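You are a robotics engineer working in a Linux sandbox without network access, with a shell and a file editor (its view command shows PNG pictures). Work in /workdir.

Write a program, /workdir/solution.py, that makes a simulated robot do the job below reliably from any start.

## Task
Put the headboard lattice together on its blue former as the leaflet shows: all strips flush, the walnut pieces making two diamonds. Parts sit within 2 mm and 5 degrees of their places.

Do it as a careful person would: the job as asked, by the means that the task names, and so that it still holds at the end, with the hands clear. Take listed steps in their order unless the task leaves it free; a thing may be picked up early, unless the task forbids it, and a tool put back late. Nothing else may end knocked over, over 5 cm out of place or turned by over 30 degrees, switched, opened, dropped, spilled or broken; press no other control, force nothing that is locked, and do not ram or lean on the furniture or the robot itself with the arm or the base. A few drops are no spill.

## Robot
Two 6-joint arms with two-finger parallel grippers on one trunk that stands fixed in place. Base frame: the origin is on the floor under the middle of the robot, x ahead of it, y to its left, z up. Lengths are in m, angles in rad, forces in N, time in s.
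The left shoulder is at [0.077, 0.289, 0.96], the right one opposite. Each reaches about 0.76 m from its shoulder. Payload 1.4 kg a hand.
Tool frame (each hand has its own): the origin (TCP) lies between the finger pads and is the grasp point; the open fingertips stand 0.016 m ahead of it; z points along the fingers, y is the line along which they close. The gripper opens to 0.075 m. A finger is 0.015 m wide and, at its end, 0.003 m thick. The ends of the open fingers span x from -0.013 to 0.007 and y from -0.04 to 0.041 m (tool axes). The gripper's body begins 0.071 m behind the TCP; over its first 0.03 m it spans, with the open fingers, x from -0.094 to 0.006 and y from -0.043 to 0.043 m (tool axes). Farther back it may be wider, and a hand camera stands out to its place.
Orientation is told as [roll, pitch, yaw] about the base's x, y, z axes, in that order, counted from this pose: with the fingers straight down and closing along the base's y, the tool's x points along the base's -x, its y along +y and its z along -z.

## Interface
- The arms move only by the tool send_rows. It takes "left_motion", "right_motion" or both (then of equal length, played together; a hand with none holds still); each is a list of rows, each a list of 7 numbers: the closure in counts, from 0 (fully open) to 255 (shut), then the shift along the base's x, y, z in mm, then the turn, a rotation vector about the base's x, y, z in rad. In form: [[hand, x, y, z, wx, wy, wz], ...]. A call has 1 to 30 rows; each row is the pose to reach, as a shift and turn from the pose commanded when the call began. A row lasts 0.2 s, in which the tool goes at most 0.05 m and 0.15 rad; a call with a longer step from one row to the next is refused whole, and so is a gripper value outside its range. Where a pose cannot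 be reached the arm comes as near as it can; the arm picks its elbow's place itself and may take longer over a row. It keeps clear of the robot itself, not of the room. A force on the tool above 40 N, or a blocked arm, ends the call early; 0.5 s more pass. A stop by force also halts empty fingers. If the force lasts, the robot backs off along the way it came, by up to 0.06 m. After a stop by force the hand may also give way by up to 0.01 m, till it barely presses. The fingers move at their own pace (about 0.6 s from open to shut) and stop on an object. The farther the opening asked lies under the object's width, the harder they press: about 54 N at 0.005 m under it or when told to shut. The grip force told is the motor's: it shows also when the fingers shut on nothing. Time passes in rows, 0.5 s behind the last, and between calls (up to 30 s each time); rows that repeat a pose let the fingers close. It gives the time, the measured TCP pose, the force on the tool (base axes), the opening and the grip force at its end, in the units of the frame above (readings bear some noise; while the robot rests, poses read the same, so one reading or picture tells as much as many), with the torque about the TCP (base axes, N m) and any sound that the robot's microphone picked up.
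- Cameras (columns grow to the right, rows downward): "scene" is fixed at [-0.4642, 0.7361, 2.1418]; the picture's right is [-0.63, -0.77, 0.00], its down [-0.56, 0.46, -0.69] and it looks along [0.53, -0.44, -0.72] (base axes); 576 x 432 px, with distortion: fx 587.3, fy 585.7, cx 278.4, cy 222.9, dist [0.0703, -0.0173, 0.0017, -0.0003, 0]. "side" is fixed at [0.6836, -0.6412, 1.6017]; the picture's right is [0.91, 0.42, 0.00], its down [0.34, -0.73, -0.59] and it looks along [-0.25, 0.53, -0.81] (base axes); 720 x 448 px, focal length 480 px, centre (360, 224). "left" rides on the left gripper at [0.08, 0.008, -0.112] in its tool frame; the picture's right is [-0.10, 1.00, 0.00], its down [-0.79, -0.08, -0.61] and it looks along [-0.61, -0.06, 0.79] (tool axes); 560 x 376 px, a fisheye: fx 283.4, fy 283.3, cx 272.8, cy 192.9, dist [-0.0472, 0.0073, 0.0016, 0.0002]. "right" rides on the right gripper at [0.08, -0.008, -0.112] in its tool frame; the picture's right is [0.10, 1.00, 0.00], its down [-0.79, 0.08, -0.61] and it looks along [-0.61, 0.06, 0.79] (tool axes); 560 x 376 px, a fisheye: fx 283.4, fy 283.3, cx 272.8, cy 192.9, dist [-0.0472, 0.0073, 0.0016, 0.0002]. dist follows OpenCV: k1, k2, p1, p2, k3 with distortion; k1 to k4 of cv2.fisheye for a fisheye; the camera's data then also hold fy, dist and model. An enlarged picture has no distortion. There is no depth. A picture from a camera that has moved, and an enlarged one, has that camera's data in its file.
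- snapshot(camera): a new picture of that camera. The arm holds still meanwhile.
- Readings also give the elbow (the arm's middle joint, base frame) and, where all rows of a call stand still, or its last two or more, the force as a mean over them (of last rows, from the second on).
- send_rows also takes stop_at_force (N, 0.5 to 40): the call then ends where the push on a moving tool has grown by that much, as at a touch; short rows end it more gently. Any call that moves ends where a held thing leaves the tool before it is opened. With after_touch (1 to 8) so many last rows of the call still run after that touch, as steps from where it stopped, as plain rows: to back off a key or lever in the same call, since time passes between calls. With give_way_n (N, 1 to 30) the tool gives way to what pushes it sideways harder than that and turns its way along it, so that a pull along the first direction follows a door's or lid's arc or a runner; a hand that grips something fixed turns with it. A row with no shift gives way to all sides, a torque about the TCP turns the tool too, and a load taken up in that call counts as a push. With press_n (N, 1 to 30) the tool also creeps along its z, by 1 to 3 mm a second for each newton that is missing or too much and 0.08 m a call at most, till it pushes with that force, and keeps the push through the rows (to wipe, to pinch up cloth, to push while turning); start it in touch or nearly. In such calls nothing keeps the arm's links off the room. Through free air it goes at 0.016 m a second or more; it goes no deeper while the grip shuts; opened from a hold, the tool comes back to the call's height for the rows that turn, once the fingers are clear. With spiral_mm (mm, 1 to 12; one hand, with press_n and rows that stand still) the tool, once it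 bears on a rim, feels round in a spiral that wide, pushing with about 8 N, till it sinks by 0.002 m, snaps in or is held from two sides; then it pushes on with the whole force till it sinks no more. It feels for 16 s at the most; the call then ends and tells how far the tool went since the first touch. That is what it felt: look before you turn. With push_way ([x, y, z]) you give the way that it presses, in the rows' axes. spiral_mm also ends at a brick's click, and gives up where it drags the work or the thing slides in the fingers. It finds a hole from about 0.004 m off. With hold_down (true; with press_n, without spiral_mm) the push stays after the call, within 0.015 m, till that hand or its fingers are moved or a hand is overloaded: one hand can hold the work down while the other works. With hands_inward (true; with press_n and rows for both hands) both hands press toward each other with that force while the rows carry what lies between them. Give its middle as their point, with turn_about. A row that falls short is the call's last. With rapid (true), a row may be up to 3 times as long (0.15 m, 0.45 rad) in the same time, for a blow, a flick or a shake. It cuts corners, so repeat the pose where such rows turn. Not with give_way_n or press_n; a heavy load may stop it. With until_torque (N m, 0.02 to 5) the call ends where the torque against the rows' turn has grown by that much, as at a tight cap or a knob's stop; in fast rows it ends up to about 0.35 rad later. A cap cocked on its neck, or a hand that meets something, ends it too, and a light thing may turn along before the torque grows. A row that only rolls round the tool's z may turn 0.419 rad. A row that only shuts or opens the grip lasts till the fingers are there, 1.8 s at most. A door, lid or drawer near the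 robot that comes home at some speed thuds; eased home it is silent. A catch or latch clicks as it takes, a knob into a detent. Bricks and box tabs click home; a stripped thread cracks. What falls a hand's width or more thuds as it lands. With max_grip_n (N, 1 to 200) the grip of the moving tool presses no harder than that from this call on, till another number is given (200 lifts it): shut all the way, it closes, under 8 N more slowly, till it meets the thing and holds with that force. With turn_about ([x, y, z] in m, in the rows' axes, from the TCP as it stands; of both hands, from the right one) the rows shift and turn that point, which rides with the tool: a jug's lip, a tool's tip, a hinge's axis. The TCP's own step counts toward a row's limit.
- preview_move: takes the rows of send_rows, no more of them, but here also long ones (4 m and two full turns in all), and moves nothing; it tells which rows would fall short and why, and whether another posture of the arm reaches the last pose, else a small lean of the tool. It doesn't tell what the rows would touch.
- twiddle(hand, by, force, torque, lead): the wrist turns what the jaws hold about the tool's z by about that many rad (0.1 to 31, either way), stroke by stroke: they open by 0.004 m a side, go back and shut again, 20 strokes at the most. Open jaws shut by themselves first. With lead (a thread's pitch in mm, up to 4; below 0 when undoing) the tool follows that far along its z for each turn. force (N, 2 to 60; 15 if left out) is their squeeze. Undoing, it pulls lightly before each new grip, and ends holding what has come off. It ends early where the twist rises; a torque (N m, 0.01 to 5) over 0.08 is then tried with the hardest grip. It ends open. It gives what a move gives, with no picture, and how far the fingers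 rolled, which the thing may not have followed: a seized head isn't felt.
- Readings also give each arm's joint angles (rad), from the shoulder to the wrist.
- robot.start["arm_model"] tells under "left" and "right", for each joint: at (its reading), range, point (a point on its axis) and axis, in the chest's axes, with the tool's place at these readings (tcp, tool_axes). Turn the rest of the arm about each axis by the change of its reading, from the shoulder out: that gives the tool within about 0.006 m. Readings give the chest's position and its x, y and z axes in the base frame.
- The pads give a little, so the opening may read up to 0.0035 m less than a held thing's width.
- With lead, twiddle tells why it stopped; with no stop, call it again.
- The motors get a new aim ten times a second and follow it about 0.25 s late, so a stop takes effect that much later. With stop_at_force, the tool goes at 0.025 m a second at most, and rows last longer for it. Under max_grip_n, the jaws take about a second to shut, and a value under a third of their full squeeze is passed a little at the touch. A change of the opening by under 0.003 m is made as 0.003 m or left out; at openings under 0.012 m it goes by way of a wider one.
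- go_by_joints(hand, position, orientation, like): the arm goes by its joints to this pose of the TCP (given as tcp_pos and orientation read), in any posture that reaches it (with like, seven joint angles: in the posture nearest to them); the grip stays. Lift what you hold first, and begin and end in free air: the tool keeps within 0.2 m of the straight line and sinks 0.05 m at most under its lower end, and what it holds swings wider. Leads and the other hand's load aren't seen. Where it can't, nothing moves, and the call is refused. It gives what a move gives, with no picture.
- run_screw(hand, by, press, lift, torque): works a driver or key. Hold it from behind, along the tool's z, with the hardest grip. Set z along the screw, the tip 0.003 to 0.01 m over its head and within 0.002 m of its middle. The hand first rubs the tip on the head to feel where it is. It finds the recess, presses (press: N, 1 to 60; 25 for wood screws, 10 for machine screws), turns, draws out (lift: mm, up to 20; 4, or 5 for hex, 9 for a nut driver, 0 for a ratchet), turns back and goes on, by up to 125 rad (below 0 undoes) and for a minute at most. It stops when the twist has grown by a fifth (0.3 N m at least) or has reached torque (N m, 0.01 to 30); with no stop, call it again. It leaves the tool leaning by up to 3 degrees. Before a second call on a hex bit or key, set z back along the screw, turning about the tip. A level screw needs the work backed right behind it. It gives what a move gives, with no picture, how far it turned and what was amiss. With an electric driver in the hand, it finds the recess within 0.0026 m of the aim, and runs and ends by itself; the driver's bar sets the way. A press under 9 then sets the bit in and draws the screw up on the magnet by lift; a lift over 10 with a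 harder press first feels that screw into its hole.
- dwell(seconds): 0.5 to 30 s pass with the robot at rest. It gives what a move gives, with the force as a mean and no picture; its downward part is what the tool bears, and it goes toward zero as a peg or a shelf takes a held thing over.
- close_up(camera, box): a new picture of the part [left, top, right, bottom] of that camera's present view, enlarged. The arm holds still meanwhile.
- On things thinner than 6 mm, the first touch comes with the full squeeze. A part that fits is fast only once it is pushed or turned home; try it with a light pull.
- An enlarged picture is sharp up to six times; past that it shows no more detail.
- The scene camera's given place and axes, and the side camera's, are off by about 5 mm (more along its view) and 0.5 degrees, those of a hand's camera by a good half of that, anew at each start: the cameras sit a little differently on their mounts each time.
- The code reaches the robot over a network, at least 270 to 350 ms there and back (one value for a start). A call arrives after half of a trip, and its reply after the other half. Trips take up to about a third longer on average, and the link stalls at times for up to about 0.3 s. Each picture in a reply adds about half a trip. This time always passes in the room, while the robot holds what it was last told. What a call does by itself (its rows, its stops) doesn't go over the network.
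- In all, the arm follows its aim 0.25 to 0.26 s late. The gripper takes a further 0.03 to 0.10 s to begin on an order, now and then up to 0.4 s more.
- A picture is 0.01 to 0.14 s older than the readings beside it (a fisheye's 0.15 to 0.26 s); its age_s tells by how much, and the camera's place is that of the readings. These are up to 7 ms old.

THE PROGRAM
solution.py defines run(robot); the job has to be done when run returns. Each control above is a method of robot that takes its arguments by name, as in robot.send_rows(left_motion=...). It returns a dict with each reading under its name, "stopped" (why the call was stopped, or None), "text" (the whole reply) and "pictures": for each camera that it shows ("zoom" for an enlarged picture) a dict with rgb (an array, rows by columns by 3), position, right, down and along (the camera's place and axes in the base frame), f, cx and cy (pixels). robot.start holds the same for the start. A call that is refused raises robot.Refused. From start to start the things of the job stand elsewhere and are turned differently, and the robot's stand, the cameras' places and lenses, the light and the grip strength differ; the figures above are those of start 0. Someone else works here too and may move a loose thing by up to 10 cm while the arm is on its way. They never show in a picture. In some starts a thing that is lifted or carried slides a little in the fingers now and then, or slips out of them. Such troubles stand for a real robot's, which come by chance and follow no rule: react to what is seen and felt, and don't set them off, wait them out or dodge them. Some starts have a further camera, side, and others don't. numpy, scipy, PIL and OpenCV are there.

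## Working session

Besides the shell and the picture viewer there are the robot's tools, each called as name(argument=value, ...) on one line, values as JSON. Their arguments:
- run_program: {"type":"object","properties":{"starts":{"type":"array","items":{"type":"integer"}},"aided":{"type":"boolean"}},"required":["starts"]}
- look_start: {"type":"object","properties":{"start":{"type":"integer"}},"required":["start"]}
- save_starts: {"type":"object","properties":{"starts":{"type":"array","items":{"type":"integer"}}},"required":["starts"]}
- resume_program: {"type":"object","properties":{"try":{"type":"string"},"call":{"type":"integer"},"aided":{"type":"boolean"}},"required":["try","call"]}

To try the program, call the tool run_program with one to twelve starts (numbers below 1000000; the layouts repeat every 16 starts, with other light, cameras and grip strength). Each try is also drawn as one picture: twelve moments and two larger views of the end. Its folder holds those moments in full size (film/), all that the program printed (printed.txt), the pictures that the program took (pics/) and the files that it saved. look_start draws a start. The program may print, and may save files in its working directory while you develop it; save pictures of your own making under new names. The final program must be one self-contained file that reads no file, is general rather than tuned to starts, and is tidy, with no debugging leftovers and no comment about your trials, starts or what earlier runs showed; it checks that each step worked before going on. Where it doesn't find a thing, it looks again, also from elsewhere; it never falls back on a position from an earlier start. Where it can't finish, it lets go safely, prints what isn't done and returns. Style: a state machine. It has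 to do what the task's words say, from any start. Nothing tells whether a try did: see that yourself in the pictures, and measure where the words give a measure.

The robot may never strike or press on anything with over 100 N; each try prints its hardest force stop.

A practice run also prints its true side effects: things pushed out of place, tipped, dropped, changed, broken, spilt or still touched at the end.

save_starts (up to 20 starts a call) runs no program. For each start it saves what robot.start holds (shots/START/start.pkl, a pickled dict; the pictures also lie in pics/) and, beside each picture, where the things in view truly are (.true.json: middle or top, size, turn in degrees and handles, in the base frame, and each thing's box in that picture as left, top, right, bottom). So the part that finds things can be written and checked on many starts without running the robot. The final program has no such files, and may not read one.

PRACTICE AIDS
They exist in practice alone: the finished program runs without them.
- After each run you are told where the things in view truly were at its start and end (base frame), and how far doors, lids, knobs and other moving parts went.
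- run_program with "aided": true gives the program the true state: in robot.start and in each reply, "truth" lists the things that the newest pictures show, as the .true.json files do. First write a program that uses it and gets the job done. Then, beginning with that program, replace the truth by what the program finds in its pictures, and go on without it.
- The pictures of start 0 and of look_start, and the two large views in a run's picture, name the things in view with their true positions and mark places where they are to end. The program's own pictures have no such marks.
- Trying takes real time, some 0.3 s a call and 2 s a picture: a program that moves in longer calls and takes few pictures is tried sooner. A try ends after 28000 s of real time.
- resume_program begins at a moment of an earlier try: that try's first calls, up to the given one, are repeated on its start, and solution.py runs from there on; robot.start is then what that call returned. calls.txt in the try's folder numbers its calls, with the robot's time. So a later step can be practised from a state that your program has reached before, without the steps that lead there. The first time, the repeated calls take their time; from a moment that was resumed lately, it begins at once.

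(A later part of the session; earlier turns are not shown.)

```bash
cd /workdir && cat src/d_arm.py src/e_cal.py src/f_scene.py
```

```text
# ---------------------------------------------------------------- arms

JOINTS = [0, 1, 3, 4, 5, 6]
TIP = shift((0.5 * MM, 0, 16 * MM))       # from the TCP to the point between the fingertips
WIDE = 75 * MM
CARRYING_HEIGHT = 65 * MM                 # of the fingertips over the former's plate
STRAIGHT_ELBOW, LEAST_BEND = 0.24, 0.15
STIFFNESS = np.array([80, 80, 80, 10, 10, 10])     # of the joints, N m / rad
# What is learnt about an arm: joint offsets, sag under load, base shift, camera tilt.
DOUBT = np.r_[np.full(6, 0.06), np.full(4, 0.1), np.full(3, 0.015), np.full(3, 0.007)]


def opening_for(width):
    """The opening that just clears what was held; in a long strip's notches there is little room."""
    return width + (6.5 if width > 0.05 else 10) * MM


def other_arm(arms, arm):
    return arms[1 - arms.index(arm)]


class Arm:
    """One arm. All poses are true poses of the point between the fingertips."""

    def __init__(self, robot, readings, side):
        self.robot, self.readings, self.side = robot, readings, side
        self.sign = 1 if side == "left" else -1
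        model, chest = readings["arm_model"][side], np.array(readings["chest position"])
        self.home, self.limits = np.array(model["at"])[JOINTS], np.array(model["range"])[JOINTS]
        self.pivots, self.axes = np.array(model["point"])[JOINTS] + chest, unit(np.array(model["axis"])[JOINTS])
        self.home_pose = frame(nearest_turn(np.array(model["tool_axes"]).T), model["tcp"] + chest) @ TIP
        self.base = self.pivots[0]
        self.wrist = self.pivots[5] + self.axes[5] * ((self.pivots[4] - self.pivots[5]) @ self.axes[5])
        self.take_readings()
        self.lens = Lens(readings["pictures"][side])
        self.picture_size = np.array(readings["pictures"][side]["rgb"].shape[1::-1])
        self.told_mount = inv(self.told) @ self.told_camera(readings["pictures"][side])
        self.errors, self.mount_shift, self.cast_of_light = np.zeros(len(DOUBT)), np.zeros(3), np.zeros(2)
        self.opening = WIDE

    # ---- kinematics

    def take_readings(self):
        turn = Rotation.from_euler("xyz", self.reading("orientation")).as_matrix()
        self.told = frame(turn, self.reading("tcp_pos")) @ hand_pose((0, 0, 0)) @ TIP
        self.joints = np.array(self.reading("joint angles"))[JOINTS]

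    def reading(self, name):
        return self.readings[f"{self.side}_{name}"]

    @staticmethod
    def told_camera(data):
        return frame(nearest_turn(np.array([data["right"], data["down"], data["along"]]).T), data["position"])

    def chain(self, joints):
        pose, pivots, axes = np.eye(4), [], []
        for pivot, axis, angle in zip(self.pivots, self.axes, joints - self.home):
            pivots.append(apply(pose, pivot))
            axes.append(pose[:3, :3] @ axis)
            pose = pose @ turn_about(axis * angle, pivot)
        return pose @ self.home_pose, np.array(pivots), np.array(axes)

    def slack(self, joints, errors, links=None):
        """How far the joints truly stand from their readings."""
        told, pivots, axes = links or self.chain(joints)
        load = (np.cross(apply(told, (-0.04, 0, -0.11)) - pivots, -Z) * axes).sum(1)
        return errors[:6] + np.r_[0, errors[6:10] * load[1:5], 0]

    def model(self, joints, errors):
        """The pose as read and the true pose at these joint readings, and the Jacobian."""
        told, pivots, axes = links = self.chain(joints)
        true = self.chain(joints + self.slack(joints, errors, links))[0]
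        return told, shift(errors[10:13]) @ true, np.c_[np.cross(axes, told[:3, 3] - pivots), axes].T

    def correction(self, joints, errors):
        told, true, _ = self.model(joints, errors)
        return true @ inv(told)

    def mount(self, errors):
        return frame(rot(errors[13:16]), self.mount_shift) @ self.told_mount

    @property
    def pose(self):
        return self.correction(self.joints, self.errors) @ self.told

    def true_angles(self, goal):
        """The joints' true angles at a pose, or None where the arm is too short."""
        (_, shoulder, _, elbow_end, _, _), (up, pitch, _, _, sway, spin) = self.pivots, self.axes
        finger = self.home_pose[:3, 2]
        wrist = apply(goal @ inv(self.home_pose), self.wrist) - self.errors[10:13] - self.base
        swing = angle_about(up, self.wrist - self.base, wrist)
        turn, wrist = rot(-swing * up) @ goal[:3, :3], rot(-swing * up) @ wrist
        tilt = angle_about(pitch, finger, turn[:, 2])
        turn = rot(-tilt * pitch) @ turn
        side = angle_about(sway, finger, turn[:, 2])
        roll = angle_about(spin, self.home_pose[:3, 1], rot(-side * sway) @ turn[:, 1])
        span = wrist + self.base - shoulder - rot(tilt * pitch) @ (self.wrist - elbow_end)
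        upper, lower = np.diff(self.pivots[1:4], axis=0)
        cosine = (span @ span - upper @ upper - lower @ lower) / (2 * np.sqrt((upper @ upper) * (lower @ lower)))
        if abs(cosine) > np.cos(LEAST_BEND):
            return None
        bend = np.arccos(cosine) - angle_about(pitch, upper, lower)
        lift = angle_about(pitch, upper + rot(bend * pitch) @ lower, span)
        angles = self.home + (swing, lift, bend, tilt - lift - bend, side, roll)
        middle = self.limits.mean(1)
        return (angles - middle + np.pi) % (2 * np.pi) - np.pi + middle

    def solve(self, goal):
        """The joint readings at a pose, or None."""
        angles = self.true_angles(goal)
        if angles is None:
            return None
        joints = angles - self.slack(angles - self.errors[:6], self.errors)
        return joints if (np.abs(joints - self.limits.mean(1)) < np.diff(self.limits).ravel() / 2 - 0.04).all() else None

    def strain(self, goal):
        """0 for an easy posture, about 1 close to the arm's limits, infinite where too little room is left."""
        angles = self.true_angles(goal)
        if angles is None:
            return np.inf
        bend, joints = angles[2] - STRAIGHT_ELBOW, angles - self.errors[:6]
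        room = min((joints - self.limits[:, 0]).min(), (self.limits[:, 1] - joints).min())
        if bend < 0.3 or room < 0.1:
            return np.inf
        return max(0, 1.5 - bend / 0.6) ** 2 + max(0, 1.35 - room / 0.27) ** 2

    def pushing(self, pose, wrench):
        """The command under which the hand, if it is at this pose, pushes with this force and torque."""
        joints = self.solve(pose)
        joints = self.joints if joints is None else joints
        told, _, jacobian = self.model(joints, self.errors)
        return pose @ inv(told) @ self.chain(joints + jacobian.T @ wrench / STIFFNESS)[0]

    # ---- motion

    def follow(self, goals):
        """Plays one row for each pose, as steps from where the hand stands."""
        joints, origin, poses = self.joints, self.told @ inv(TIP), []
        for goal in goals + goals[-1:]:
            reached = self.solve(goal)
            joints = joints if reached is None else reached
            last = poses[-1] if poses else origin
            step = gap(last, inv(self.correction(joints, self.errors)) @ goal @ inv(TIP))
            count = int(max(np.linalg.norm(step[:3]) / 0.045, np.linalg.norm(step[3:]) / 0.14)) + 1
            poses += [moved(last, step * (i + 1) / count) for i in range(count)]
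        self.send_path([origin] + poses)

    def play(self, path):
        """Plays a path of commands whose first pose stands for the present command."""
        turn = inv(self.correction(self.joints, self.errors))
        self.send_path([turn @ pose @ inv(TIP) for pose in path])

    def send_path(self, poses):
        for first in range(0, len(poses) - 1, 30):
            self.send([gap(poses[first], pose) for pose in poses[first + 1:first + 31]])

    def send(self, steps):
        closure = float(np.clip(255 * (1 - self.opening / WIDE), 0, 255))
        rows = [[closure, *map(float, step[:3] / MM), *map(float, step[3:])] for step in steps]
        reply = self.robot.send_rows(**{f"{self.side}_motion": rows})
        self.readings.update(reply)
        self.take_readings()
        if reply["stopped"]:
            raise Trouble(f"the {self.side} arm was stopped: {reply['stopped']}")
        short = re.search(r"out of reach.*?row (\d+).*?short by ([\d.]+) m", reply["text"])
        if short and float(short[2]) + np.linalg.norm((steps[-1] - steps[int(short[1]) - 1])[:3]) > 0.01:
            raise Trouble(f"the {self.side} arm does not reach that far")

    def glide(self, goal, pace=15 * MM):
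        """Goes straight to a pose, by about pace in a row."""
        self.follow(line(self.pose, goal, pace))

    def settle(self, goal, within=1.0 * MM, pace=6 * MM, tries=4):
        """Goes straight to a pose and makes up for what the soft joints leave."""
        for _ in range(tries):
            if apart(self.pose, goal) < within:
                break
            self.glide(goal, pace)

    def raised(self, pose, floor):
        """The pose lifted to a height; if need be, it is also drawn in and leant toward the arm's base."""
        if floor <= pose[2, 3]:
            return pose
        pose, inward = shift(Z * (floor - pose[2, 3])) @ pose, unit((self.base - pose[:3, 3]) * (1, 1, 0))
        poses = (moved(pose, np.r_[inward * 0.01, np.cross(Z, inward) * 0.04] * k) for k in range(6))
        return next((eased for eased in poses if self.strain(eased) < np.inf), pose)

    def rise(self, height):
        self.glide(self.raised(self.pose, self.pose[2, 3] + height), 8 * MM)

    def travel(self, goal, floor):
        """Goes to a pose by way of the joints, crossing over no lower than floor."""
        start = self.pose
        first, last = self.raised(start, floor), self.raised(goal, floor)
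        begin, end = self.solve(first), self.solve(last)
        if end is None:
            raise Trouble(f"a pose is out of the {self.side} arm's reach")
        begin, path = self.joints if begin is None else begin, []
        count = int(max(np.abs(end - begin).max() / 0.09, np.linalg.norm(gap(first, last)[:3]) / 0.03)) + 2
        for share in 0.5 - 0.5 * np.cos(np.linspace(0, np.pi, count + 1)[1:]):
            pose = self.model(begin + share * (end - begin), self.errors)[1]
            pose[2, 3] = max(pose[2, 3], first[2, 3] + share * (last[2, 3] - first[2, 3]))
            path.append(pose)
        self.follow(line(start, first, 0.02) + path + line(last, goal, 0.02))

    def grip(self, opening):
        self.opening = opening
        self.send([np.zeros(6)] * 2)
        return self.reading("gripper_width")

    def let_go(self, width, rest):
        """Opens a little, takes off what push is left by going to a pose, and rises."""
        self.grip(opening_for(width))
        self.settle(rest, 2.5 * MM, 3 * MM, 1)
        self.rise(0.045)

    # ---- sight

    def look(self, points=None):
        """A picture; given points that fill little of the view, an enlarged one of them."""
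        box = None
        if points is not None:
            pixels = self.lens.project(apply(inv(self.pose @ self.mount(self.errors)), points))
            low, high = np.clip([pixels.min(0) - 25, pixels.max(0) + 25], 0, self.picture_size)
            if 10 < (high - low).min() and (high - low).max() < 280:
                half = max((high - low).max(), 150) / 2
                middle = np.clip((low + high) / 2, half, self.picture_size - half)
                box = [int(edge) for edge in np.r_[middle - half, middle + half]]
        if box:
            data = self.robot.close_up(camera=self.side, box=box)["pictures"]["zoom"]
        else:
            data = self.robot.snapshot(camera=self.side)["pictures"][self.side]
        self.told = self.told_camera(data) @ inv(self.told_mount)
        pose = self.pose
        hand = hand_shape(self.reading("gripper_width")), pose
        return Picture(data["rgb"], Lens(data), pose @ self.mount(self.errors), hand, self.cast_of_light)

    def sighting_pose(self, target, distance, yaw, lean, roll=0.0, ray=None):
        """The hand's pose from which the camera sees a point this far off, along a ray of its own or past the fingertips."""
        way = unit(-self.told_mount[:3, 3] if ray is None else self.told_mount[:3, :3] @ ray)
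        return hand_pose(target, yaw, lean, roll) @ shift(-self.told_mount[:3, 3] - way * distance)

    def bearing(self, point):
        return np.arctan2(point[1] - self.base[1], point[0] - self.base[0])


# ---------------------------------------------------------------- calibration

APEX = (5.5 * MM, 1.0 * MM, -1.5 * MM)    # what shows as a finger's tip, from its inner end


def fingertip_points(opening):
    return np.array([(APEX[0], side * (opening / 2 + APEX[1]), APEX[2]) for side in (1, -1)])


class Calibration:
    """Learns each arm's errors and the former's pose from sightings of the former."""

    def __init__(self, arms, former):
        self.arms, self.former, self.height = arms, former, former[2, 3]
        self.sightings, self.tips = [], {arm: [] for arm in arms}

    def add(self, arm, picture, fit):
        wrist = apply(inv(picture.pose) @ arm.pose, (0, 0, -0.12))
        lever = np.eye(6)
        lever[:3, 3:] = np.cross(fit.seen[:3, 3] - wrist, np.eye(3))
        play = lever * np.repeat((0.6 * MM, 0.15 * DEG), 3)
        spread = 4 * np.linalg.inv(fit.information + np.eye(6)) + play @ play.T
        self.sightings.append((arm, arm.joints, arm.told, fit.seen, np.linalg.inv(np.linalg.cholesky(spread))))
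        arm.cast_of_light = arm.cast_of_light + 0.5 * colour_cast(picture, fit.pose)
        self.learn_mount(arm, picture)
        self.solve()

    def learn_mount(self, arm, picture):
        """Shifts the camera on its mount until the fingertips show where they are."""
        points = fingertip_points(arm.reading("gripper_width"))
        for point, near in zip(points, arm.lens.project(apply(inv(arm.mount(arm.errors)), points))):
            pixel = spot_fingertip(picture, near)
            if pixel is not None:
                self.tips[arm].append((point, pixel))
        if self.tips[arm]:
            points, pixels = (np.array(column) for column in zip(*self.tips[arm]))

            def misses(offset):
                mount = frame(rot(arm.errors[13:16]), offset * MM) @ arm.told_mount
                return np.r_[(arm.lens.project(apply(inv(mount), points)) - pixels).ravel(), offset / 20]

            arm.mount_shift = least_squares(misses, arm.mount_shift / MM, loss="soft_l1").x * MM

    def solve(self):
        def unpack(state):
            errors = dict(zip(self.arms, state[:-4].reshape(len(self.arms), -1) * DOUBT))
            return errors, level(state[-4:-1], state[-1])

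        def misses(state):
            errors, former = unpack(state)
            terms = [state[:-4], [(state[-2] - self.height) / 0.01]]
            for arm, joints, told, seen, weight in self.sightings:
                camera = arm.correction(joints, errors[arm]) @ told @ arm.mount(errors[arm])
                terms.append(weight @ gap(inv(camera) @ former, seen))
            return np.concatenate(terms)

        state = np.r_[np.ravel([arm.errors / DOUBT for arm in self.arms]), self.former[:3, 3], yaw_of(self.former)]
        errors, self.former = unpack(least_squares(misses, state, method="lm", max_nfev=250).x)
        for arm in self.arms:
            arm.errors = errors[arm]



# ---------------------------------------------------------------- what is where

class Place:
    """Where a part belongs, in the former's frame, and the leaflet's step that puts it there."""

    def __init__(self, step, kind, x, y, yaw):
        self.step, self.kind = step, kind
        self.pose = level(np.array((x, y, HEIGHT / 2)) * MM, yaw * DEG)
        self.name = f"the {kind.name} at x {x}, y {y} mm of the former"


PLACES = ([Place(2, LONG, x, 0, 90) for x in (70, 0, -70)]
          + [Place(3, SHORT, 0, y, 0) for y in (0, 70, -70, 140, -140)]
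          + [Place(step, DIAGONAL, 35 * row, y, 45 * row * slant) for step, row in ((4, -1), (5, 1))
             for y, slant in ((-105, 1), (-35, -1), (35, 1), (105, -1))])
PLATE = 24 * MM


class Part:
    """A loose part, and how well it was seen."""

    def __init__(self, kind, pose, quality=1.0):
        self.kind, self.pose, self.quality = kind, pose, quality
        self.credit = quality + 0.15 * (kind is LONG)

    def covers(self, other):
        inside = np.abs(apply(inv(self.pose), other.pose[:3, 3])) < (self.kind.length / 3, 0.014, 0.02)
        return inside.all() and self.kind.stuff == other.kind.stuff


class Load:
    """A part in an arm's fingers; hold is the hand's pose in the part's frame."""

    def __init__(self, arm, kind, hold, width):
        self.arm, self.kind, self.hold, self.width = arm, kind, hold, width

    @property
    def pose(self):
        return self.arm.pose @ inv(self.hold)

    @property
    def body(self):
        return self.kind.shape, self.pose

    @property
    def held(self):
        return -4.5 * MM < self.arm.reading("gripper_width") - self.width < 2 * MM

    def check(self):
        if not self.held:
            raise Trouble(f"the {self.kind.name} is not in the fingers")


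class Scene:
    """The former, the places that are filled on it, and the loose parts that have been seen."""

    def __init__(self, former):
        self.former = self.home = former
        self.filled, self.loose = [], []

    def empty(self):
        return [place for place in PLACES if place not in self.filled]

    def assembly(self, without=None):
        """The former and what is in place on it, in the former's frame."""
        return [(FORMER, np.eye(4))] + [(place.kind.shape, place.pose) for place in self.filled if place is not without]

    def bodies(self, former=None, without=None):
        former = self.former if former is None else former
        return [(shape, former @ at) for shape, at in self.assembly(without)]

    def needed(self):
        return collections.Counter(place.kind for place in self.empty())

    def missing(self):
        """The kinds of the parts that are still needed but have not been seen well."""
        return self.needed() - collections.Counter(part.kind for part in self.loose if part.quality > 0.55)

    def supply(self, kind):
        """The best seen loose parts of a kind, no more than are needed."""
        return sorted((part for part in self.loose if part.kind is kind), key=lambda part: -part.quality)[:self.needed()[kind]]

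    def fill(self, place):
        self.filled.append(place)
        self.loose = [part for part in self.loose if part.kind in self.needed()]

    def corners(self, place):
        return apply(self.former @ place.pose, place.kind.shape.corners)

    def on_former(self, pose):
        x, y, _ = np.abs(apply(inv(self.former), pose[:3, 3]))
        return x < 0.095 and y < 0.18

    def free(self, kind, pose):
        """Whether there is room for a loose part at a pose, beside the former and what is in place."""
        axis = apply(inv(self.former) @ pose, np.outer(np.linspace(-0.5, 0.5, 31) * kind.length, X))
        taken = (np.abs(axis) < (0.09, 0.175, 1)).all(1) & (axis[:, 2] < 0)
        for place in self.filled:
            taken |= (np.abs(apply(inv(place.pose), axis)) < (place.kind.length / 2, 0.008, 0.009)).all(1)
        return taken.mean() < 0.35

    def note(self, new):
        """Enters a loose part, unless the same wood has been seen better."""
        rivals = [part for part in self.loose if part.covers(new) or new.covers(part)]
        if all(new.credit >= part.credit for part in rivals):
            self.loose = [part for part in self.loose if part not in rivals] + [new]

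    def see_former(self, picture, others=()):
        """The former's pose as it shows in a picture."""
        for radius, doubt in ((10, 0.005), (30, 0.02), (45, 0.03)):
            guess = self.former if radius < 45 else spot_former(picture, self.former[2, 3])
            if guess is not None:
                guess = min((guess @ turn for turn in END_FOR_END), key=lambda pose: apart(pose, self.former))
                fit = Fit(picture, self.assembly(), guess, (doubt, doubt, 0.004, 0.015, 0.015, 4 * doubt), others, radius)
                if fit.quality > 0.5 and fit.count > 60:
                    self.former = level((*fit.pose[:2, 3], self.former[2, 3]), yaw_of(fit.pose))
                    return fit.pose
        raise Trouble("the former is not where it was")

    def see_loose(self, picture, point, kinds, on_top):
        """Enters the parts that show around a point of the board and, if asked, those that lie on the former."""
        for kind in kinds:
            fits = [fit for fit in find_parts(picture, kind, point, 0.3, self.bodies()) if not self.on_former(fit.pose)]
            if on_top:
                fits += [fit for fit in find_parts(picture, kind, self.former[:3, 3], 0.25, self.bodies(), (0, HEIGHT * MM))
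                         if self.on_former(fit.pose)]
            for fit in fits:
                if self.free(kind, fit.pose):
                    self.note(Part(kind, fit.pose, fit.quality))

    def see_part(self, arm, kind, pose, others=()):
        """A loose part's pose from a close look, or None."""
        corners = apply(pose, kind.shape.corners)
        picture, known = arm.look(corners), [*self.bodies(), *others]
        fit = fit_loose(picture, kind, pose, known)
        if fit.quality < 0.8:
            guesses = [shift(rot(Z * yaw_of(pose)) @ (x, y, 0) * MM) @ pose for x in (-10, 0, 10) for y in (-9, 0, 9)]
            fit = max((fit_loose(picture, kind, guess, known) for guess in guesses), key=lambda fit: fit.quality)
        if fit.quality < 0.7 and not others:
            foot = np.r_[fit.pose[:2, 3], corners[:, 2].min()]
            guesses = [level(foot + Z * height / 2, yaw_of(fit.pose)) @ roll for height, roll in kind.attitudes]
            other = likeliest([fit_loose(picture, kind, guess, known) for guess in guesses])
            fit = other if other.quality > fit.quality + 0.12 else fit
        marks = end_marks(picture, kind, fit.pose, known)
        sure = fit.quality > 0.6 if np.isnan(marks).all() else fit.quality > 0.4 and (marks > 0.9 - fit.quality).any()
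        return fit.pose if sure and self.free(kind, fit.pose) else None

    def open_side(self, picture, kind, pose):
        """The level direction across a part that leads away from the board's edge, where it lies beside that."""
        across = unit(np.cross(Z, pose[:3, 0]))
        points = pose[:3, 3] + np.outer(np.linspace(-0.4, 0.4, 12) * kind.length, pose[:3, 0])
        greens = []
        for side in (1, -1):
            tone, stuff = picture.plan_view(points + np.multiply.outer((18, 24, 30), side * across * MM)[:, None], self.bodies())
            greens.append(materials(tone[stuff == OTHER])[:, GREEN].sum() / ((stuff == OTHER).sum() + 1))
        return across if greens[0] < greens[1] else -across

    def see_hold(self, picture, load, former=None):
        """Finds out how a part sits in the fingers now."""
        group, hand, known = [(load.kind.shape, inv(load.hold))], load.arm.pose, self.bodies(former)
        fit = Fit(picture, group, hand, (2 * MM, 1 * MM, 2 * MM, 0.02, 0.02, 0.02), known, 6)
        for slips in (itertools.product((-4, 0, 4), (-3, 3), (0,)), itertools.product((-8, 0, 8), (0,), (-20, -8, 0, 8, 20))):
            if fit.quality < 0.75:
                guesses = [hand @ shift((x * MM, 0, z * MM)) @ turn_about(Y * turn * DEG) for x, z, turn in slips]
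                slipped = max((Fit(picture, group, guess, (4 * MM, 1 * MM, 3 * MM, 0.02, 0.04, 0.02), known, 10)
                               for guess in guesses), key=lambda other: other.quality - 10 * apart(other.pose, hand))
                fit = slipped if slipped.quality - 10 * apart(slipped.pose, hand) > fit.quality + 0.06 else fit
        if fit.quality > 0.4:
            load.hold = load.hold @ inv(fit.pose) @ hand

    def see_place(self, picture, former, place, within):
        """How high (mm) the two ends of a part stand over its place, or None if that does not show to within so much."""
        doubt = (0.5 * MM, 0.5 * MM, 8 * MM, 0.01, 8 * MM / place.kind.length, 0.5 * MM / place.kind.length)
        at, others = former @ place.pose, self.bodies(former, place)
        fits = [Fit(picture, [(place.kind.shape, np.eye(4))], at, doubt, others, radius) for radius in (4, 14)]
        fit = fits[int(fits[1].quality > fits[0].quality + 0.1)]
        if fit.quality < 0.5:
            return None
        ends = np.outer((1, -1), X * place.kind.length / 2)
        offsets = (apply(inv(at) @ fit.pose, ends) - ends) / MM
        levers = np.c_[[Z, Z], np.cross(ends, Z)]
        unsure = np.sqrt(np.diag(levers @ fit.spread @ levers.T)) / MM
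        return offsets[:, 2] if np.abs(offsets[:, :2]).max() < 2 and unsure.max() < within else None

    def occupied(self, picture, former, place):
        """Whether a part's wood shows at its place, where the plate would show without it."""
        points = np.outer(np.linspace(-0.4, 0.4, 40) * place.kind.length, X) + Z * HEIGHT / 2 * MM
        tone, stuff = picture.plan_view(apply(former @ place.pose, points)[None], self.bodies(former, place))
        chance = materials(tone[stuff == BLUE])
        return chance[:, BLUE].sum() <= 0.5 * len(chance)
```

```bash
cd /workdir && cat src/g_seat.py src/h_plan.py
```

```text
# ---------------------------------------------------------------- seating by touch

class Seating:
    """Guides a held part into its place, along the walls that it meets.

    A stance tells, in the place's frame (mm, degrees, N), where the part's underside is meant to be and how
    hard it is to push: x along it, ya, za and yb, zb at its two bearing points a and b, and its roll.
    signs mirrors the frame, which chooses the end that goes in first and the side that it comes from.
    """

    NAMES = ("x", "ya", "za", "yb", "zb", "roll", "fx", "fya", "fza", "fyb", "fzb")

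    def __init__(self, scene, load, at, signs=(1, 1)):
        self.scene, self.load, self.arm, self.at = scene, load, load.arm, at
        self.place, self.mirror = scene.former @ at, np.diag([*signs, 1.0, 1.0])
        self.points = np.array([(side * load.kind.bearing, 0, -HEIGHT / 2 * MM) for side in (1, -1)])
        self.stance = np.zeros(len(self.NAMES))

    def hand_at(self, stance):
        x, ya, za, yb, zb = np.array(stance[:5]) * MM
        slope, foot = np.array([0, zb - za, ya - yb]) / (2 * self.load.kind.bearing), self.points.mean(0)
        pose = shift((x, (ya + yb) / 2, (za + zb) / 2)) @ turn_about(slope, foot) @ turn_about(X * stance[5] * DEG, foot)
        return self.place @ self.mirror @ pose @ self.mirror @ self.load.hold

    def stance_at(self, hand):
        pose = self.mirror @ inv(self.place) @ hand @ inv(self.load.hold) @ self.mirror
        a, b = (apply(pose, self.points) - self.points) / MM
        return np.r_[(a[0] + b[0]) / 2, a[1:], b[1:], np.arctan2(pose[2, 1], pose[2, 2]) / DEG]

    @property
    def now(self):
        """Where the part has got to."""
        return types.SimpleNamespace(**dict(zip(self.NAMES, self.stance_at(self.arm.pose))))

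    def command(self, stance):
        hand = self.hand_at(stance)
        forces = np.array([stance[6:9], (0, *stance[9:])]) @ (self.place @ self.mirror)[:3, :3].T
        levers = apply(hand @ inv(self.load.hold) @ self.mirror, self.points) - hand[:3, 3]
        return self.arm.pushing(hand, np.r_[forces.sum(0), np.cross(levers, forces).sum(0)])

    def play(self, *moves):
        """Plays moves of (rows, changes of the stance) in one go."""
        path = [self.command(self.stance)]
        for rows, changes in moves:
            begin, end = self.stance, self.stance.copy()
            end[[self.NAMES.index(name) for name in changes]] = list(changes.values())
            path += [self.command(stance) for stance in np.linspace(begin, end, rows + 1)[1:]]
            self.stance = end
        self.arm.play(path + path[-1:] * 2)

    def look(self):
        """Sees anew where the place is and how the part sits in the fingers."""
        self.load.check()
        picture = self.arm.look()
        former = self.scene.see_former(picture, [self.load.body])
        self.scene.see_hold(picture, self.load, former)
        self.place = former @ self.at

    def hover(self, *stance):
        """Comes down to a stance in free air, ending on the way down so that the joints' friction is always the same."""
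        above = shift(Z * 12 * MM)
        self.arm.travel(above @ self.hand_at(stance), self.scene.former[2, 3] + CARRYING_HEIGHT)
        self.look()
        self.arm.settle(above @ self.hand_at(stance), 4 * MM, 2 * MM, 2)
        self.arm.glide(self.hand_at(stance), 2 * MM)
        self.stance = np.r_[self.stance_at(self.arm.pose), np.zeros(5)]

    def until(self, done, searches):
        """Plays one list of moves after the other until the part has got where it should, or else backs out."""
        for moves in searches:
            self.play(*moves)
            if self.load.held and done(self.now):
                return
            if not self.load.held:
                break
        self.play((8, dict(zip(self.NAMES, np.r_[self.stance_at(self.arm.pose), np.zeros(5)]))), (12, dict(za=40, zb=40)))
        raise Trouble(f"the {self.load.kind.name} does not go in")

    def rests_at(self, height):
        """Corrects the hold by what touch tells: the part bears at this height."""
        command, stance = self.hand_at(self.stance), self.stance_at(self.arm.pose)
        stance[[2, 4]] -= np.clip(stance[[2, 4]] - height, -2, 5)
        self.load.hold = self.load.hold @ inv(self.hand_at(stance)) @ self.arm.pose
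        self.stance[:6] = self.stance_at(command)

    def nudges(self):
        """Moves that work the part along under a light push, harder where it sticks, and back once it is past its place."""
        way, force = 1, 2.0
        for _ in range(9):
            now = self.now
            way = -way if way * now.x > 5 else way
            yield [(8, dict(x=now.x + 4 * way, za=now.za - 1.5, zb=now.zb - 1.5, fx=way * force)), (3, {}),
                   (5, dict(za=now.za - 4, zb=now.zb - 4, fx=0))]
            force = min(force + (abs(self.now.x - now.x) < 2.5), 5.5)

    def push_home(self):
        """Presses the part down, rocking it while it sticks, and lets go."""
        easy = dict(x=0, ya=0, yb=0, za=0, zb=0, roll=0, fx=0, fya=0, fyb=0, fza=-0.5, fzb=-0.5)
        rocking = [(5, dict(fx=side, fya=side / 2, fyb=side / 2, roll=side, fza=-2.5, fzb=-2.5)) for side in (-1.5, 1.5)]
        self.until(lambda now: max(now.za, now.zb) < 4.5, (
            [(8, dict(easy, fza=-1.5, fzb=-1.5)), (4, easy)],
            [*rocking, (5, easy)],
            [*rocking, *rocking, (5, easy)]))
        self.arm.let_go(self.load.width, shift(Z * 1 * MM) @ self.hand_at(np.zeros(6)))

    def long_strip(self):
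        """One end is swept into its slot and pushed to the slot's root, then the other is swept in."""
        self.hover(-7, -5, 16, -5, 28, -6)
        ease = 6, dict(ya=0, za=3, roll=-4, fya=0)
        self.until(lambda now: now.za < 5.5, (
            [(6, dict(x=-7, ya=-5, za=8, yb=-5, zb=20, roll=-6, fza=-1)), (14, dict(ya=2, za=5, fya=1.2)), ease],
            [(14, dict(ya=4, roll=-6, fya=2.5)), ease],
            [(20, dict(ya=-4, roll=3, fya=-2.5)), ease]))
        ease = 6, dict(yb=0, zb=3, roll=-1, fyb=0, fx=1.5)
        self.until(lambda now: now.zb < 5.5, (
            [(10, dict(x=0.5, za=2, zb=16, fza=-0.5, fx=2.5)), (8, dict(zb=9, fzb=-1.0)),
             (16, dict(yb=2, zb=6, fyb=1.8)), ease],
            [(16, dict(yb=4, roll=-4, fyb=3, fx=3.5)), ease],
            [(22, dict(yb=-4, roll=3, fyb=-3, fx=3.5)), ease]))

    def short_strip(self):
        """It is swept sideways into the long strips' notches, then slid along until its own notches drop."""
        self.hover(-11, -4, 26, -4, 26, -5)
        ease = 6, dict(ya=0, yb=0, za=11, zb=10, roll=0, fya=0, fyb=0)
        self.until(lambda now: now.za + now.zb < 2 * 17, (
            [(6, dict(x=-11, ya=-4, yb=-4, za=19, zb=19, roll=-5, fza=-0.7, fzb=-0.7)),
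             (16, dict(ya=2, yb=2, za=15, zb=15, fya=1, fyb=1)), (4, dict(roll=-1, za=12, zb=12)), ease],
            [(8, dict(ya=3, yb=0, roll=-3, fya=2, fyb=0)), (10, dict(ya=0, yb=3, fya=0, fyb=2)), ease],
            [(18, dict(ya=-3, yb=-3, roll=3, fya=-1.5, fyb=-1.5)), ease]))
        self.rests_at(HEIGHT / 2)
        sweep = [(4, dict(za=9, zb=9)), (18, dict(x=1, za=8, zb=7, fx=2.5)), (5, dict(x=0, za=4, zb=4, fx=0))]
        self.until(lambda now: now.za + now.zb < 2 * 6, itertools.chain([sweep], self.nudges()))

    def diagonal(self):
        """One point is dipped into the cell and pushed into its corner, then the other is swung over its own."""
        self.hover(-9, 0, 25, -2, 31, 0)
        ease = 7, dict(x=0, yb=0, za=9, zb=10, roll=0, fx=0.3, fza=-0.5, fzb=-1.5)

        def swing(side, push):
            return [(14, dict(x=1, yb=-2 * side, za=13, zb=19, roll=-3 * side, fx=push, fza=0, fzb=-0.5)),
                    (4, dict(za=12, zb=16, fx=0.6 * push, fzb=-1.5)), (16, dict(yb=push * side)), ease]

        self.until(lambda now: now.zb < 15, (
            [(8, dict(x=-9, ya=0, yb=-2, za=13, zb=19, roll=-3, fzb=-0.5)), *swing(1, 2)],
            [(6, dict(zb=7, fzb=-2))], swing(-1, 3), swing(1, 4)))


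def push(arm, goal, force):
    """Comes straight down to a pose, presses there, and comes back."""
    path = [arm.pose, *line(arm.pose, goal, 3 * MM), *(arm.pushing(goal, np.r_[-Z * f, 0, 0, 0]) for f in np.linspace(0, force, 8))]
    arm.play(path + path[-1:] * 3 + path[::-1])


def wipe(arm, goal, way):
    """Comes straight down to a pose, presses on what lies there and draws it along."""
    end, press = shift(way) @ goal, np.r_[-Z * 3, 0, 0, 0]
    pull = press + np.r_[unit(way) * 1.5, 0, 0, 0]
    path = [arm.pose, *line(arm.pose, goal, 3 * MM), *(arm.pushing(goal, press * share) for share in np.linspace(0, 1, 6))]
    path += line(path[-1], arm.pushing(end, pull), 2 * MM)
    arm.play(path + line(path[-1], end, 4 * MM))


def drag(arm, goal, lever):
    """Slides what the hand holds over the board, with as much force as that takes; lever leads to its middle."""
    start, step = arm.pose, gap(arm.pose, goal)
    length, way = np.linalg.norm(step[:3]), unit(step[:3])
    wrench = np.r_[way, np.cross(lever * (1, 1, 0), way)]
    stance = np.zeros(2)

    def go(distance, force):
        rows = int(abs(distance - stance[0]) / (4 * MM) + abs(force - stance[1]) / 0.6) + 2
        path = [arm.pushing(moved(start, step * d / length), wrench * f) for d, f in np.linspace(stance, (distance, force), rows)]
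        arm.play(path + path[-1:] * 2)
        stance[:] = distance, force
        return gap(start, arm.pose)[:3] @ way

    done, force = 0.0, 4.0
    while done < length - 6 * MM and force < 11.5:
        before, done = done, go(min(done + 8 * MM, length), force)
        force += 1 if done - before < 4 * MM else -1 if done - before > 15 * MM else 0
    go(done - 3 * MM, 0)



# ---------------------------------------------------------------- planning

# Where a part can rest on the work so far, to be taken anew or by the other hand (in the former's frame).
RESTS = {LONG: [level(np.array((x, 0, 19)) * MM, np.pi / 2) for x in (-35, 35)],
         SHORT: [level(np.array((-20, y, 30)) * MM) for y in (-105, -35, 35, 105)],
         DIAGONAL: [level(np.array((x + 20 * sx, y + 20 * sy, 30)) * MM, -sx * sy * 45 * DEG)
                    for x, sx in ((-70, 1), (0, -1)) for y in (-70, 0, 70) for sy in (1, -1)]}
LEANS = np.arange(-20, 41, 5) * DEG
PLATFORM_EDGE = np.array([0.162, 0.858])  # x and z of the front edge of the robot's own platform
BULK = np.array([(-25, 23, -72, 50), (-25, -23, -72, 50), (80, 0, -134, 36)]) * MM     # balls round gripper and camera
LYING_DEPTH = 7                           # mm that the fingertips go down beside a lying part
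HANDY_X = 0.47                            # where the arms reach all over the former
HOPELESS, DETOUR = np.inf, 2.0            # costs


def face_toward(direction):
    """Which long side of a part (0 is its top) looks along a direction of its own frame."""
    return round(np.arctan2(-direction[1], direction[2]) / (np.pi / 2)) % 4


def cheapest(options):
    """The (cost, ...) tuple with the least cost."""
    return min(options, key=lambda option: option[0], default=(HOPELESS, None, None))


class Grasp:
    """The hand's pose in a part's frame, before the fingers shut (approach) and after (hold).

    A skewed hand reaches farther; as its fingers shut, they tip a standing part or swing a lying one into line.
    """

    def __init__(self, kind, face, along, heading, lean, depth, skew=0.0):
        lying, across = face % 2, abs(np.sin(heading)) > 0.5
        top, self.width = (kind.width, HEIGHT * MM) if lying else (HEIGHT * MM, (PITCH - NOTCH) * MM if across else kind.width)
        self.opening = opening_for(self.width)
        if lying:
            self.opening = self.opening / np.cos(skew) + 20 * MM * abs(np.tan(skew))
        elif not across:
            self.opening += 6 * MM + 8 * MM * abs(skew)
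        point = np.array([along, 0, top / 2 - depth + 5.5 * MM * abs(np.sin(lean))])
        roll, turn = turn_about(X * face * np.pi / 2), turn_about((Z if lying else X) * skew, point)
        self.hold, self.approach = roll @ hand_pose(point, heading, lean), roll @ turn @ hand_pose(point, heading, lean)
        self.back = (roll @ turn)[:3, 2]
        self.cost = 0.3 * (lean / (35 * DEG) - 0.2) ** 2 + 0.3 * abs(along) / kind.length + 3 * abs(skew)

    def before(self, pose, distance):
        """The hand's pose on its way to a part at this pose."""
        return pose @ shift(self.back * distance) @ self.approach


@functools.cache
def grasps(kind, face, shallow=False, skewed=False):
    """Ways to take a part by one of its four long sides; an upright long strip is taken by two notches."""
    if kind is LONG and face == 0:
        return [Grasp(kind, 0, along * MM, heading * DEG, lean, 9 * MM)
                for along in (-35, 35) for heading in (-90, 90) for lean in LEANS]
    depth, skews = (LYING_DEPTH, (30, 50)) if face % 2 else (9.5 if shallow or skewed or kind is SHORT else 13, (20, 35))
    tilts = itertools.product(LEANS[4::2], np.outer((1, -1), skews).ravel()) if skewed else itertools.product(LEANS, (0,))
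    return [Grasp(kind, face, along * MM, heading, lean, depth * MM, skew * DEG) for lean, skew in tilts
            for along in ((0, -9, 9, -26, 26) if kind is DIAGONAL else (-35, 35)) for heading in (0, np.pi)]


def edge_points(bodies):
    return np.vstack([np.zeros((0, 3))] + [apply(pose, shape.points[::2]) for shape, pose in bodies])


def clearance(arm, pose, opening, points):
    """How near the hand and its camera come to any of some points."""
    local = apply(inv(pose), points[np.linalg.norm(points - pose[:3, 3], axis=1) < 0.2])
    faces = np.array(hand_shape(round(opening, 3)).faces)
    hand = (np.tensordot(local, faces[..., :3], (1, 2)) + faces[..., 3]).max(2)
    camera = np.linalg.norm(local - arm.told_mount[:3, 3], axis=1) - 25 * MM
    return min(hand.min(initial=1), camera.min(initial=1))


def posture_cost(arm, pose):
    """The strain of a posture; it is hopeless where the hand would meet the robot's platform or its own upper arm."""
    cost = arm.strain(pose)
    joints = arm.solve(pose) if cost < 2 else None
    if joints is None or joints[2] - joints[3] > 2.35:
        return HOPELESS
    balls = apply(inv(arm.correction(joints, arm.errors)) @ pose, BULK[:, :3])
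    if (np.linalg.norm(np.maximum(balls[:, ::2] - PLATFORM_EDGE, 0), axis=1) < BULK[:, 3]).any():
        return HOPELESS
    return cost + 1.5 * (joints[2] > 2.45 and -arm.sign * joints[5] > 1.7)


def pose_cost(arm, pose, opening, points):
    """How awkward it is for an arm to come down to a pose among obstacles."""
    cost = posture_cost(arm, pose) + arm.strain(shift(Z * 0.03) @ pose)
    if cost > 2 or (pose[:3, :3] @ arm.told_mount[:3, 3])[2] < 0.04:
        return HOPELESS
    room = clearance(arm, pose, opening, points)
    return cost + 2 * max(0, 1 - room / (6 * MM)) ** 2 if room > -1 * MM else HOPELESS


class Planner:
    """Weighs the ways in which the arms can bring a part to a place."""

    def __init__(self, arms, scene, shunned):
        self.arms, self.scene, self.shunned = arms, scene, shunned
        self.lattice, self.assembly = edge_points(scene.bodies()[1:]), edge_points(scene.bodies())
        self.takings, self.rests, self.meetings = {}, {}, {}

    def setting(self, load, at):
        """The cost of setting a held part down at a pose on the former, and that pose turned to suit the hand."""
        return cheapest((2 * pose_cost(load.arm, self.scene.former @ at @ turn @ load.hold, opening_for(load.width),
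                                       self.lattice), at @ turn) for turn in END_FOR_END)

    def taking(self, kind, pose, skewed=False):
        """The (cost, arm, grasp) of each way to take the part that lies at a pose, the best first."""
        key = pose.tobytes(), skewed
        if key not in self.takings:
            others = [(part.kind.shape, part.pose) for part in self.scene.loose if part.pose is not pose]
            points = np.vstack([self.assembly, edge_points(others)])
            sunk = apply(pose, kind.shape.corners)[:, 2].min() < self.scene.former[2, 3] - PLATE - 4 * MM
            ways = []
            for arm, grasp in itertools.product(self.arms, grasps(kind, face_toward(pose[2]), bool(sunk), skewed)):
                hand = pose @ grasp.approach
                cost = grasp.cost + pose_cost(arm, hand, grasp.opening, points)
                if cost < HOPELESS:
                    ways.append((cost + sum(max(0, 1 - apart(hand, other) / 0.08) for other in self.shunned), arm, grasp))
            self.takings[key] = sorted(ways, key=lambda way: way[0])
        return self.takings[key]

    def fetching(self, kind, pose, onward, skewed=False, bound=HOPELESS):
        """The best (cost, arm, grasp) for taking a part, if onward(load, bound) tells the cost of going on."""
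        best = HOPELESS, None, None
        for cost, arm, grasp in self.taking(kind, pose, skewed):
            limit = min(best[0] - 0.1, bound) - cost
            if limit > 0:
                best = cheapest([best, (cost + onward(Load(arm, kind, grasp.hold, grasp.width), limit), arm, grasp)])
        return best

    def resting(self, load, place):
        """The best (cost, pose on the former) for putting a held part down on its way to a place."""
        if place not in self.rests:
            self.rests[place] = [(self.fetching(place.kind, self.scene.former @ at,
                                                lambda again, _: self.setting(again, place.pose)[0])[0], at)
                                 for at in RESTS[place.kind]]
        best = HOPELESS, None
        for onward, at in sorted(self.rests[place], key=lambda rest: rest[0]):
            if onward < best[0] - 0.1:
                cost, at = self.setting(load, at)
                best = cheapest([best, (onward + cost / 2, at)])
        return best

    def setting_aside(self, load, origin):
        """A pose on the former, or beside it where the part came from, at which a held part can be laid down."""
        face = face_toward(-load.hold[:, 2])
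        half = HEIGHT * MM / 2 if face % 2 == 0 else load.kind.width / 2
        origin = inv(self.scene.former) @ origin
        spots = [level((*origin[:2, 3], -PLATE + half), yaw_of(origin))] * (not self.scene.on_former(self.scene.former @ origin))
        spots += [shift(Z * (half - HEIGHT * MM / 2)) @ at for at in RESTS[load.kind]]
        return cheapest(self.setting(load, spot @ turn_about(-X * face * np.pi / 2)) for spot in spots)[1]

    def meeting(self, load):
        """The best (cost, part's pose in the air, grasp) for the other hand to take a part a quarter turn round."""
        key = load.arm, load.hold.tobytes()
        if key not in self.meetings:
            taker, solids = other_arm(self.arms, load.arm), hand_shape(load.width + 0.012).corners.reshape(-1, 8, 1, 3)
            giver = apply(load.hold, np.linspace(solids, solids.swapaxes(1, 2), 8).reshape(-1, 3))
            faces = (1, 3) if face_toward(-load.hold[:, 2]) == 2 else (0, 2) if load.kind is DIAGONAL else (0,)
            best = HOPELESS, None, None
            for grasp in sorted((grasp for face in faces for grasp in grasps(load.kind, face)), key=lambda g: g.cost):
                room = clearance(taker, grasp.hold, grasp.opening, giver)
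                cost = grasp.cost + max(0, 1 - room / (15 * MM))
                if room > 4 * MM and cost < best[0] - 0.2:
                    best = cheapest([best, *((cost + strain, pose, grasp) for strain, pose in self.trysts(load, taker, grasp))])
            self.meetings[key] = best
        return self.meetings[key]

    def trysts(self, load, taker, grasp):
        """The (strain, part's pose) for places in the air where both hands come from above."""
        up = unit(-load.hold[:3, 2] - grasp.hold[:3, 2])
        side = unit(np.cross(up, X))
        tilt = frame(np.array([np.cross(side, up), side, up]))
        height = self.scene.former[2, 3] + 0.08 + load.kind.length / 3
        for x, y, yaw in itertools.product((0.33, 0.4), (-0.06, 0, 0.06), range(0, 360, 20)):
            pose = level((x, y, height), yaw * DEG) @ tilt
            if load.arm.sign * (pose @ load.hold)[1, 2] < -0.2:
                strain = posture_cost(load.arm, pose @ load.hold)
                if strain < 1:
                    yield strain + sum(posture_cost(taker, grasp.before(pose, back)) for back in (0, 0.04)), pose

    def routing(self, load, place, bound=HOPELESS):
        """The best (cost, state, where) for a held part's next step toward a place."""
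        if face_toward(-load.hold[:, 2]) != 0:
            cost, *where = self.meeting(load) if bound > 2 * DETOUR else (HOPELESS,)
            return 2 * DETOUR + cost, State.HAND_OVER, where
        cost, at = self.setting(load, place.pose)
        if min(cost, bound) <= DETOUR:
            return cost, State.SEAT, at
        detour, rest = self.resting(load, place)
        return cheapest([(cost, State.SEAT, at), (DETOUR + detour, State.LAY_DOWN, rest)])

    def choice(self, parts, places):
        """The best (cost, part, place, arm, grasp); the easy ways are tried before the others."""
        best, farthest = (HOPELESS, None, None, None, None), max(part.pose[0, 3] for part in parts)
        for bound, skewed in ((1, False), (2 * DETOUR, False), (2 * DETOUR, True), (HOPELESS, False), (HOPELESS, True)):
            for (rank, place), part in itertools.product(enumerate(places), parts):
                handicap = 0.2 * rank + 20 * (farthest - part.pose[0, 3]) * (part.kind is LONG)
                limit = min(bound, best[0] - 0.1) - handicap
                if limit > 0:
                    cost, *way = self.fetching(part.kind, part.pose, lambda load, rest: self.routing(load, place, rest)[0],
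                                               skewed, limit)
                    best = cheapest([best, (cost + handicap, part, place, *way)])
            if best[0] < bound:
                break
        return best

    def room_for(self, goal, margin):
        """Whether the former can be slid straight to a pose without pushing a loose part or crowding it."""
        for part in self.scene.loose:
            points = edge_points([(part.kind.shape, part.pose)])
            gaps = [np.max(np.abs(apply(inv(pose), points)[:, :2]) - (0.095, 0.18), 1).min()
                    for pose in [self.scene.former, *line(self.scene.former, goal, 0.01)]]
            needed = margin + 10 * MM * (part.kind is LONG)
            if gaps[0] > -5 * MM and (min(gaps) < min(gaps[0] - MM, 5 * MM) or gaps[-1] < min(gaps[0] - MM, needed)):
                return False
        return True

    def nearer(self, margin):
        """A pose of the former that is well nearer to the robot and free, or None."""
        former = self.scene.former
        goals = (shift((-x, y * MM, 0)) @ former for x in np.arange(former[0, 3] - HANDY_X, 0.047, -0.01)
                 for y in sorted(range(-36, 37, 4), key=abs))
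        return next((goal for goal in goals if self.room_for(goal, margin)), None)

    def handle(self, goal):
        """The best (cost, place, arm, grasp) for holding a part that is in place while the former slides."""
        options = []
        for place in self.scene.filled:
            if place.kind is not DIAGONAL:
                points = edge_points([(shape, self.scene.former @ at) for shape, at in self.scene.assembly(place)[1:]])
                for arm, grasp in itertools.product(self.arms, grasps(place.kind, 0)):
                    hand = place.pose @ grasp.hold
                    cost = grasp.cost + 10 * abs(hand[1, 3]) + posture_cost(arm, goal @ hand)
                    if cost < 2:
                        cost += pose_cost(arm, self.scene.former @ hand, opening_for(grasp.width), points)
                        options.append((cost, place, arm, grasp))
        return cheapest(options)
```

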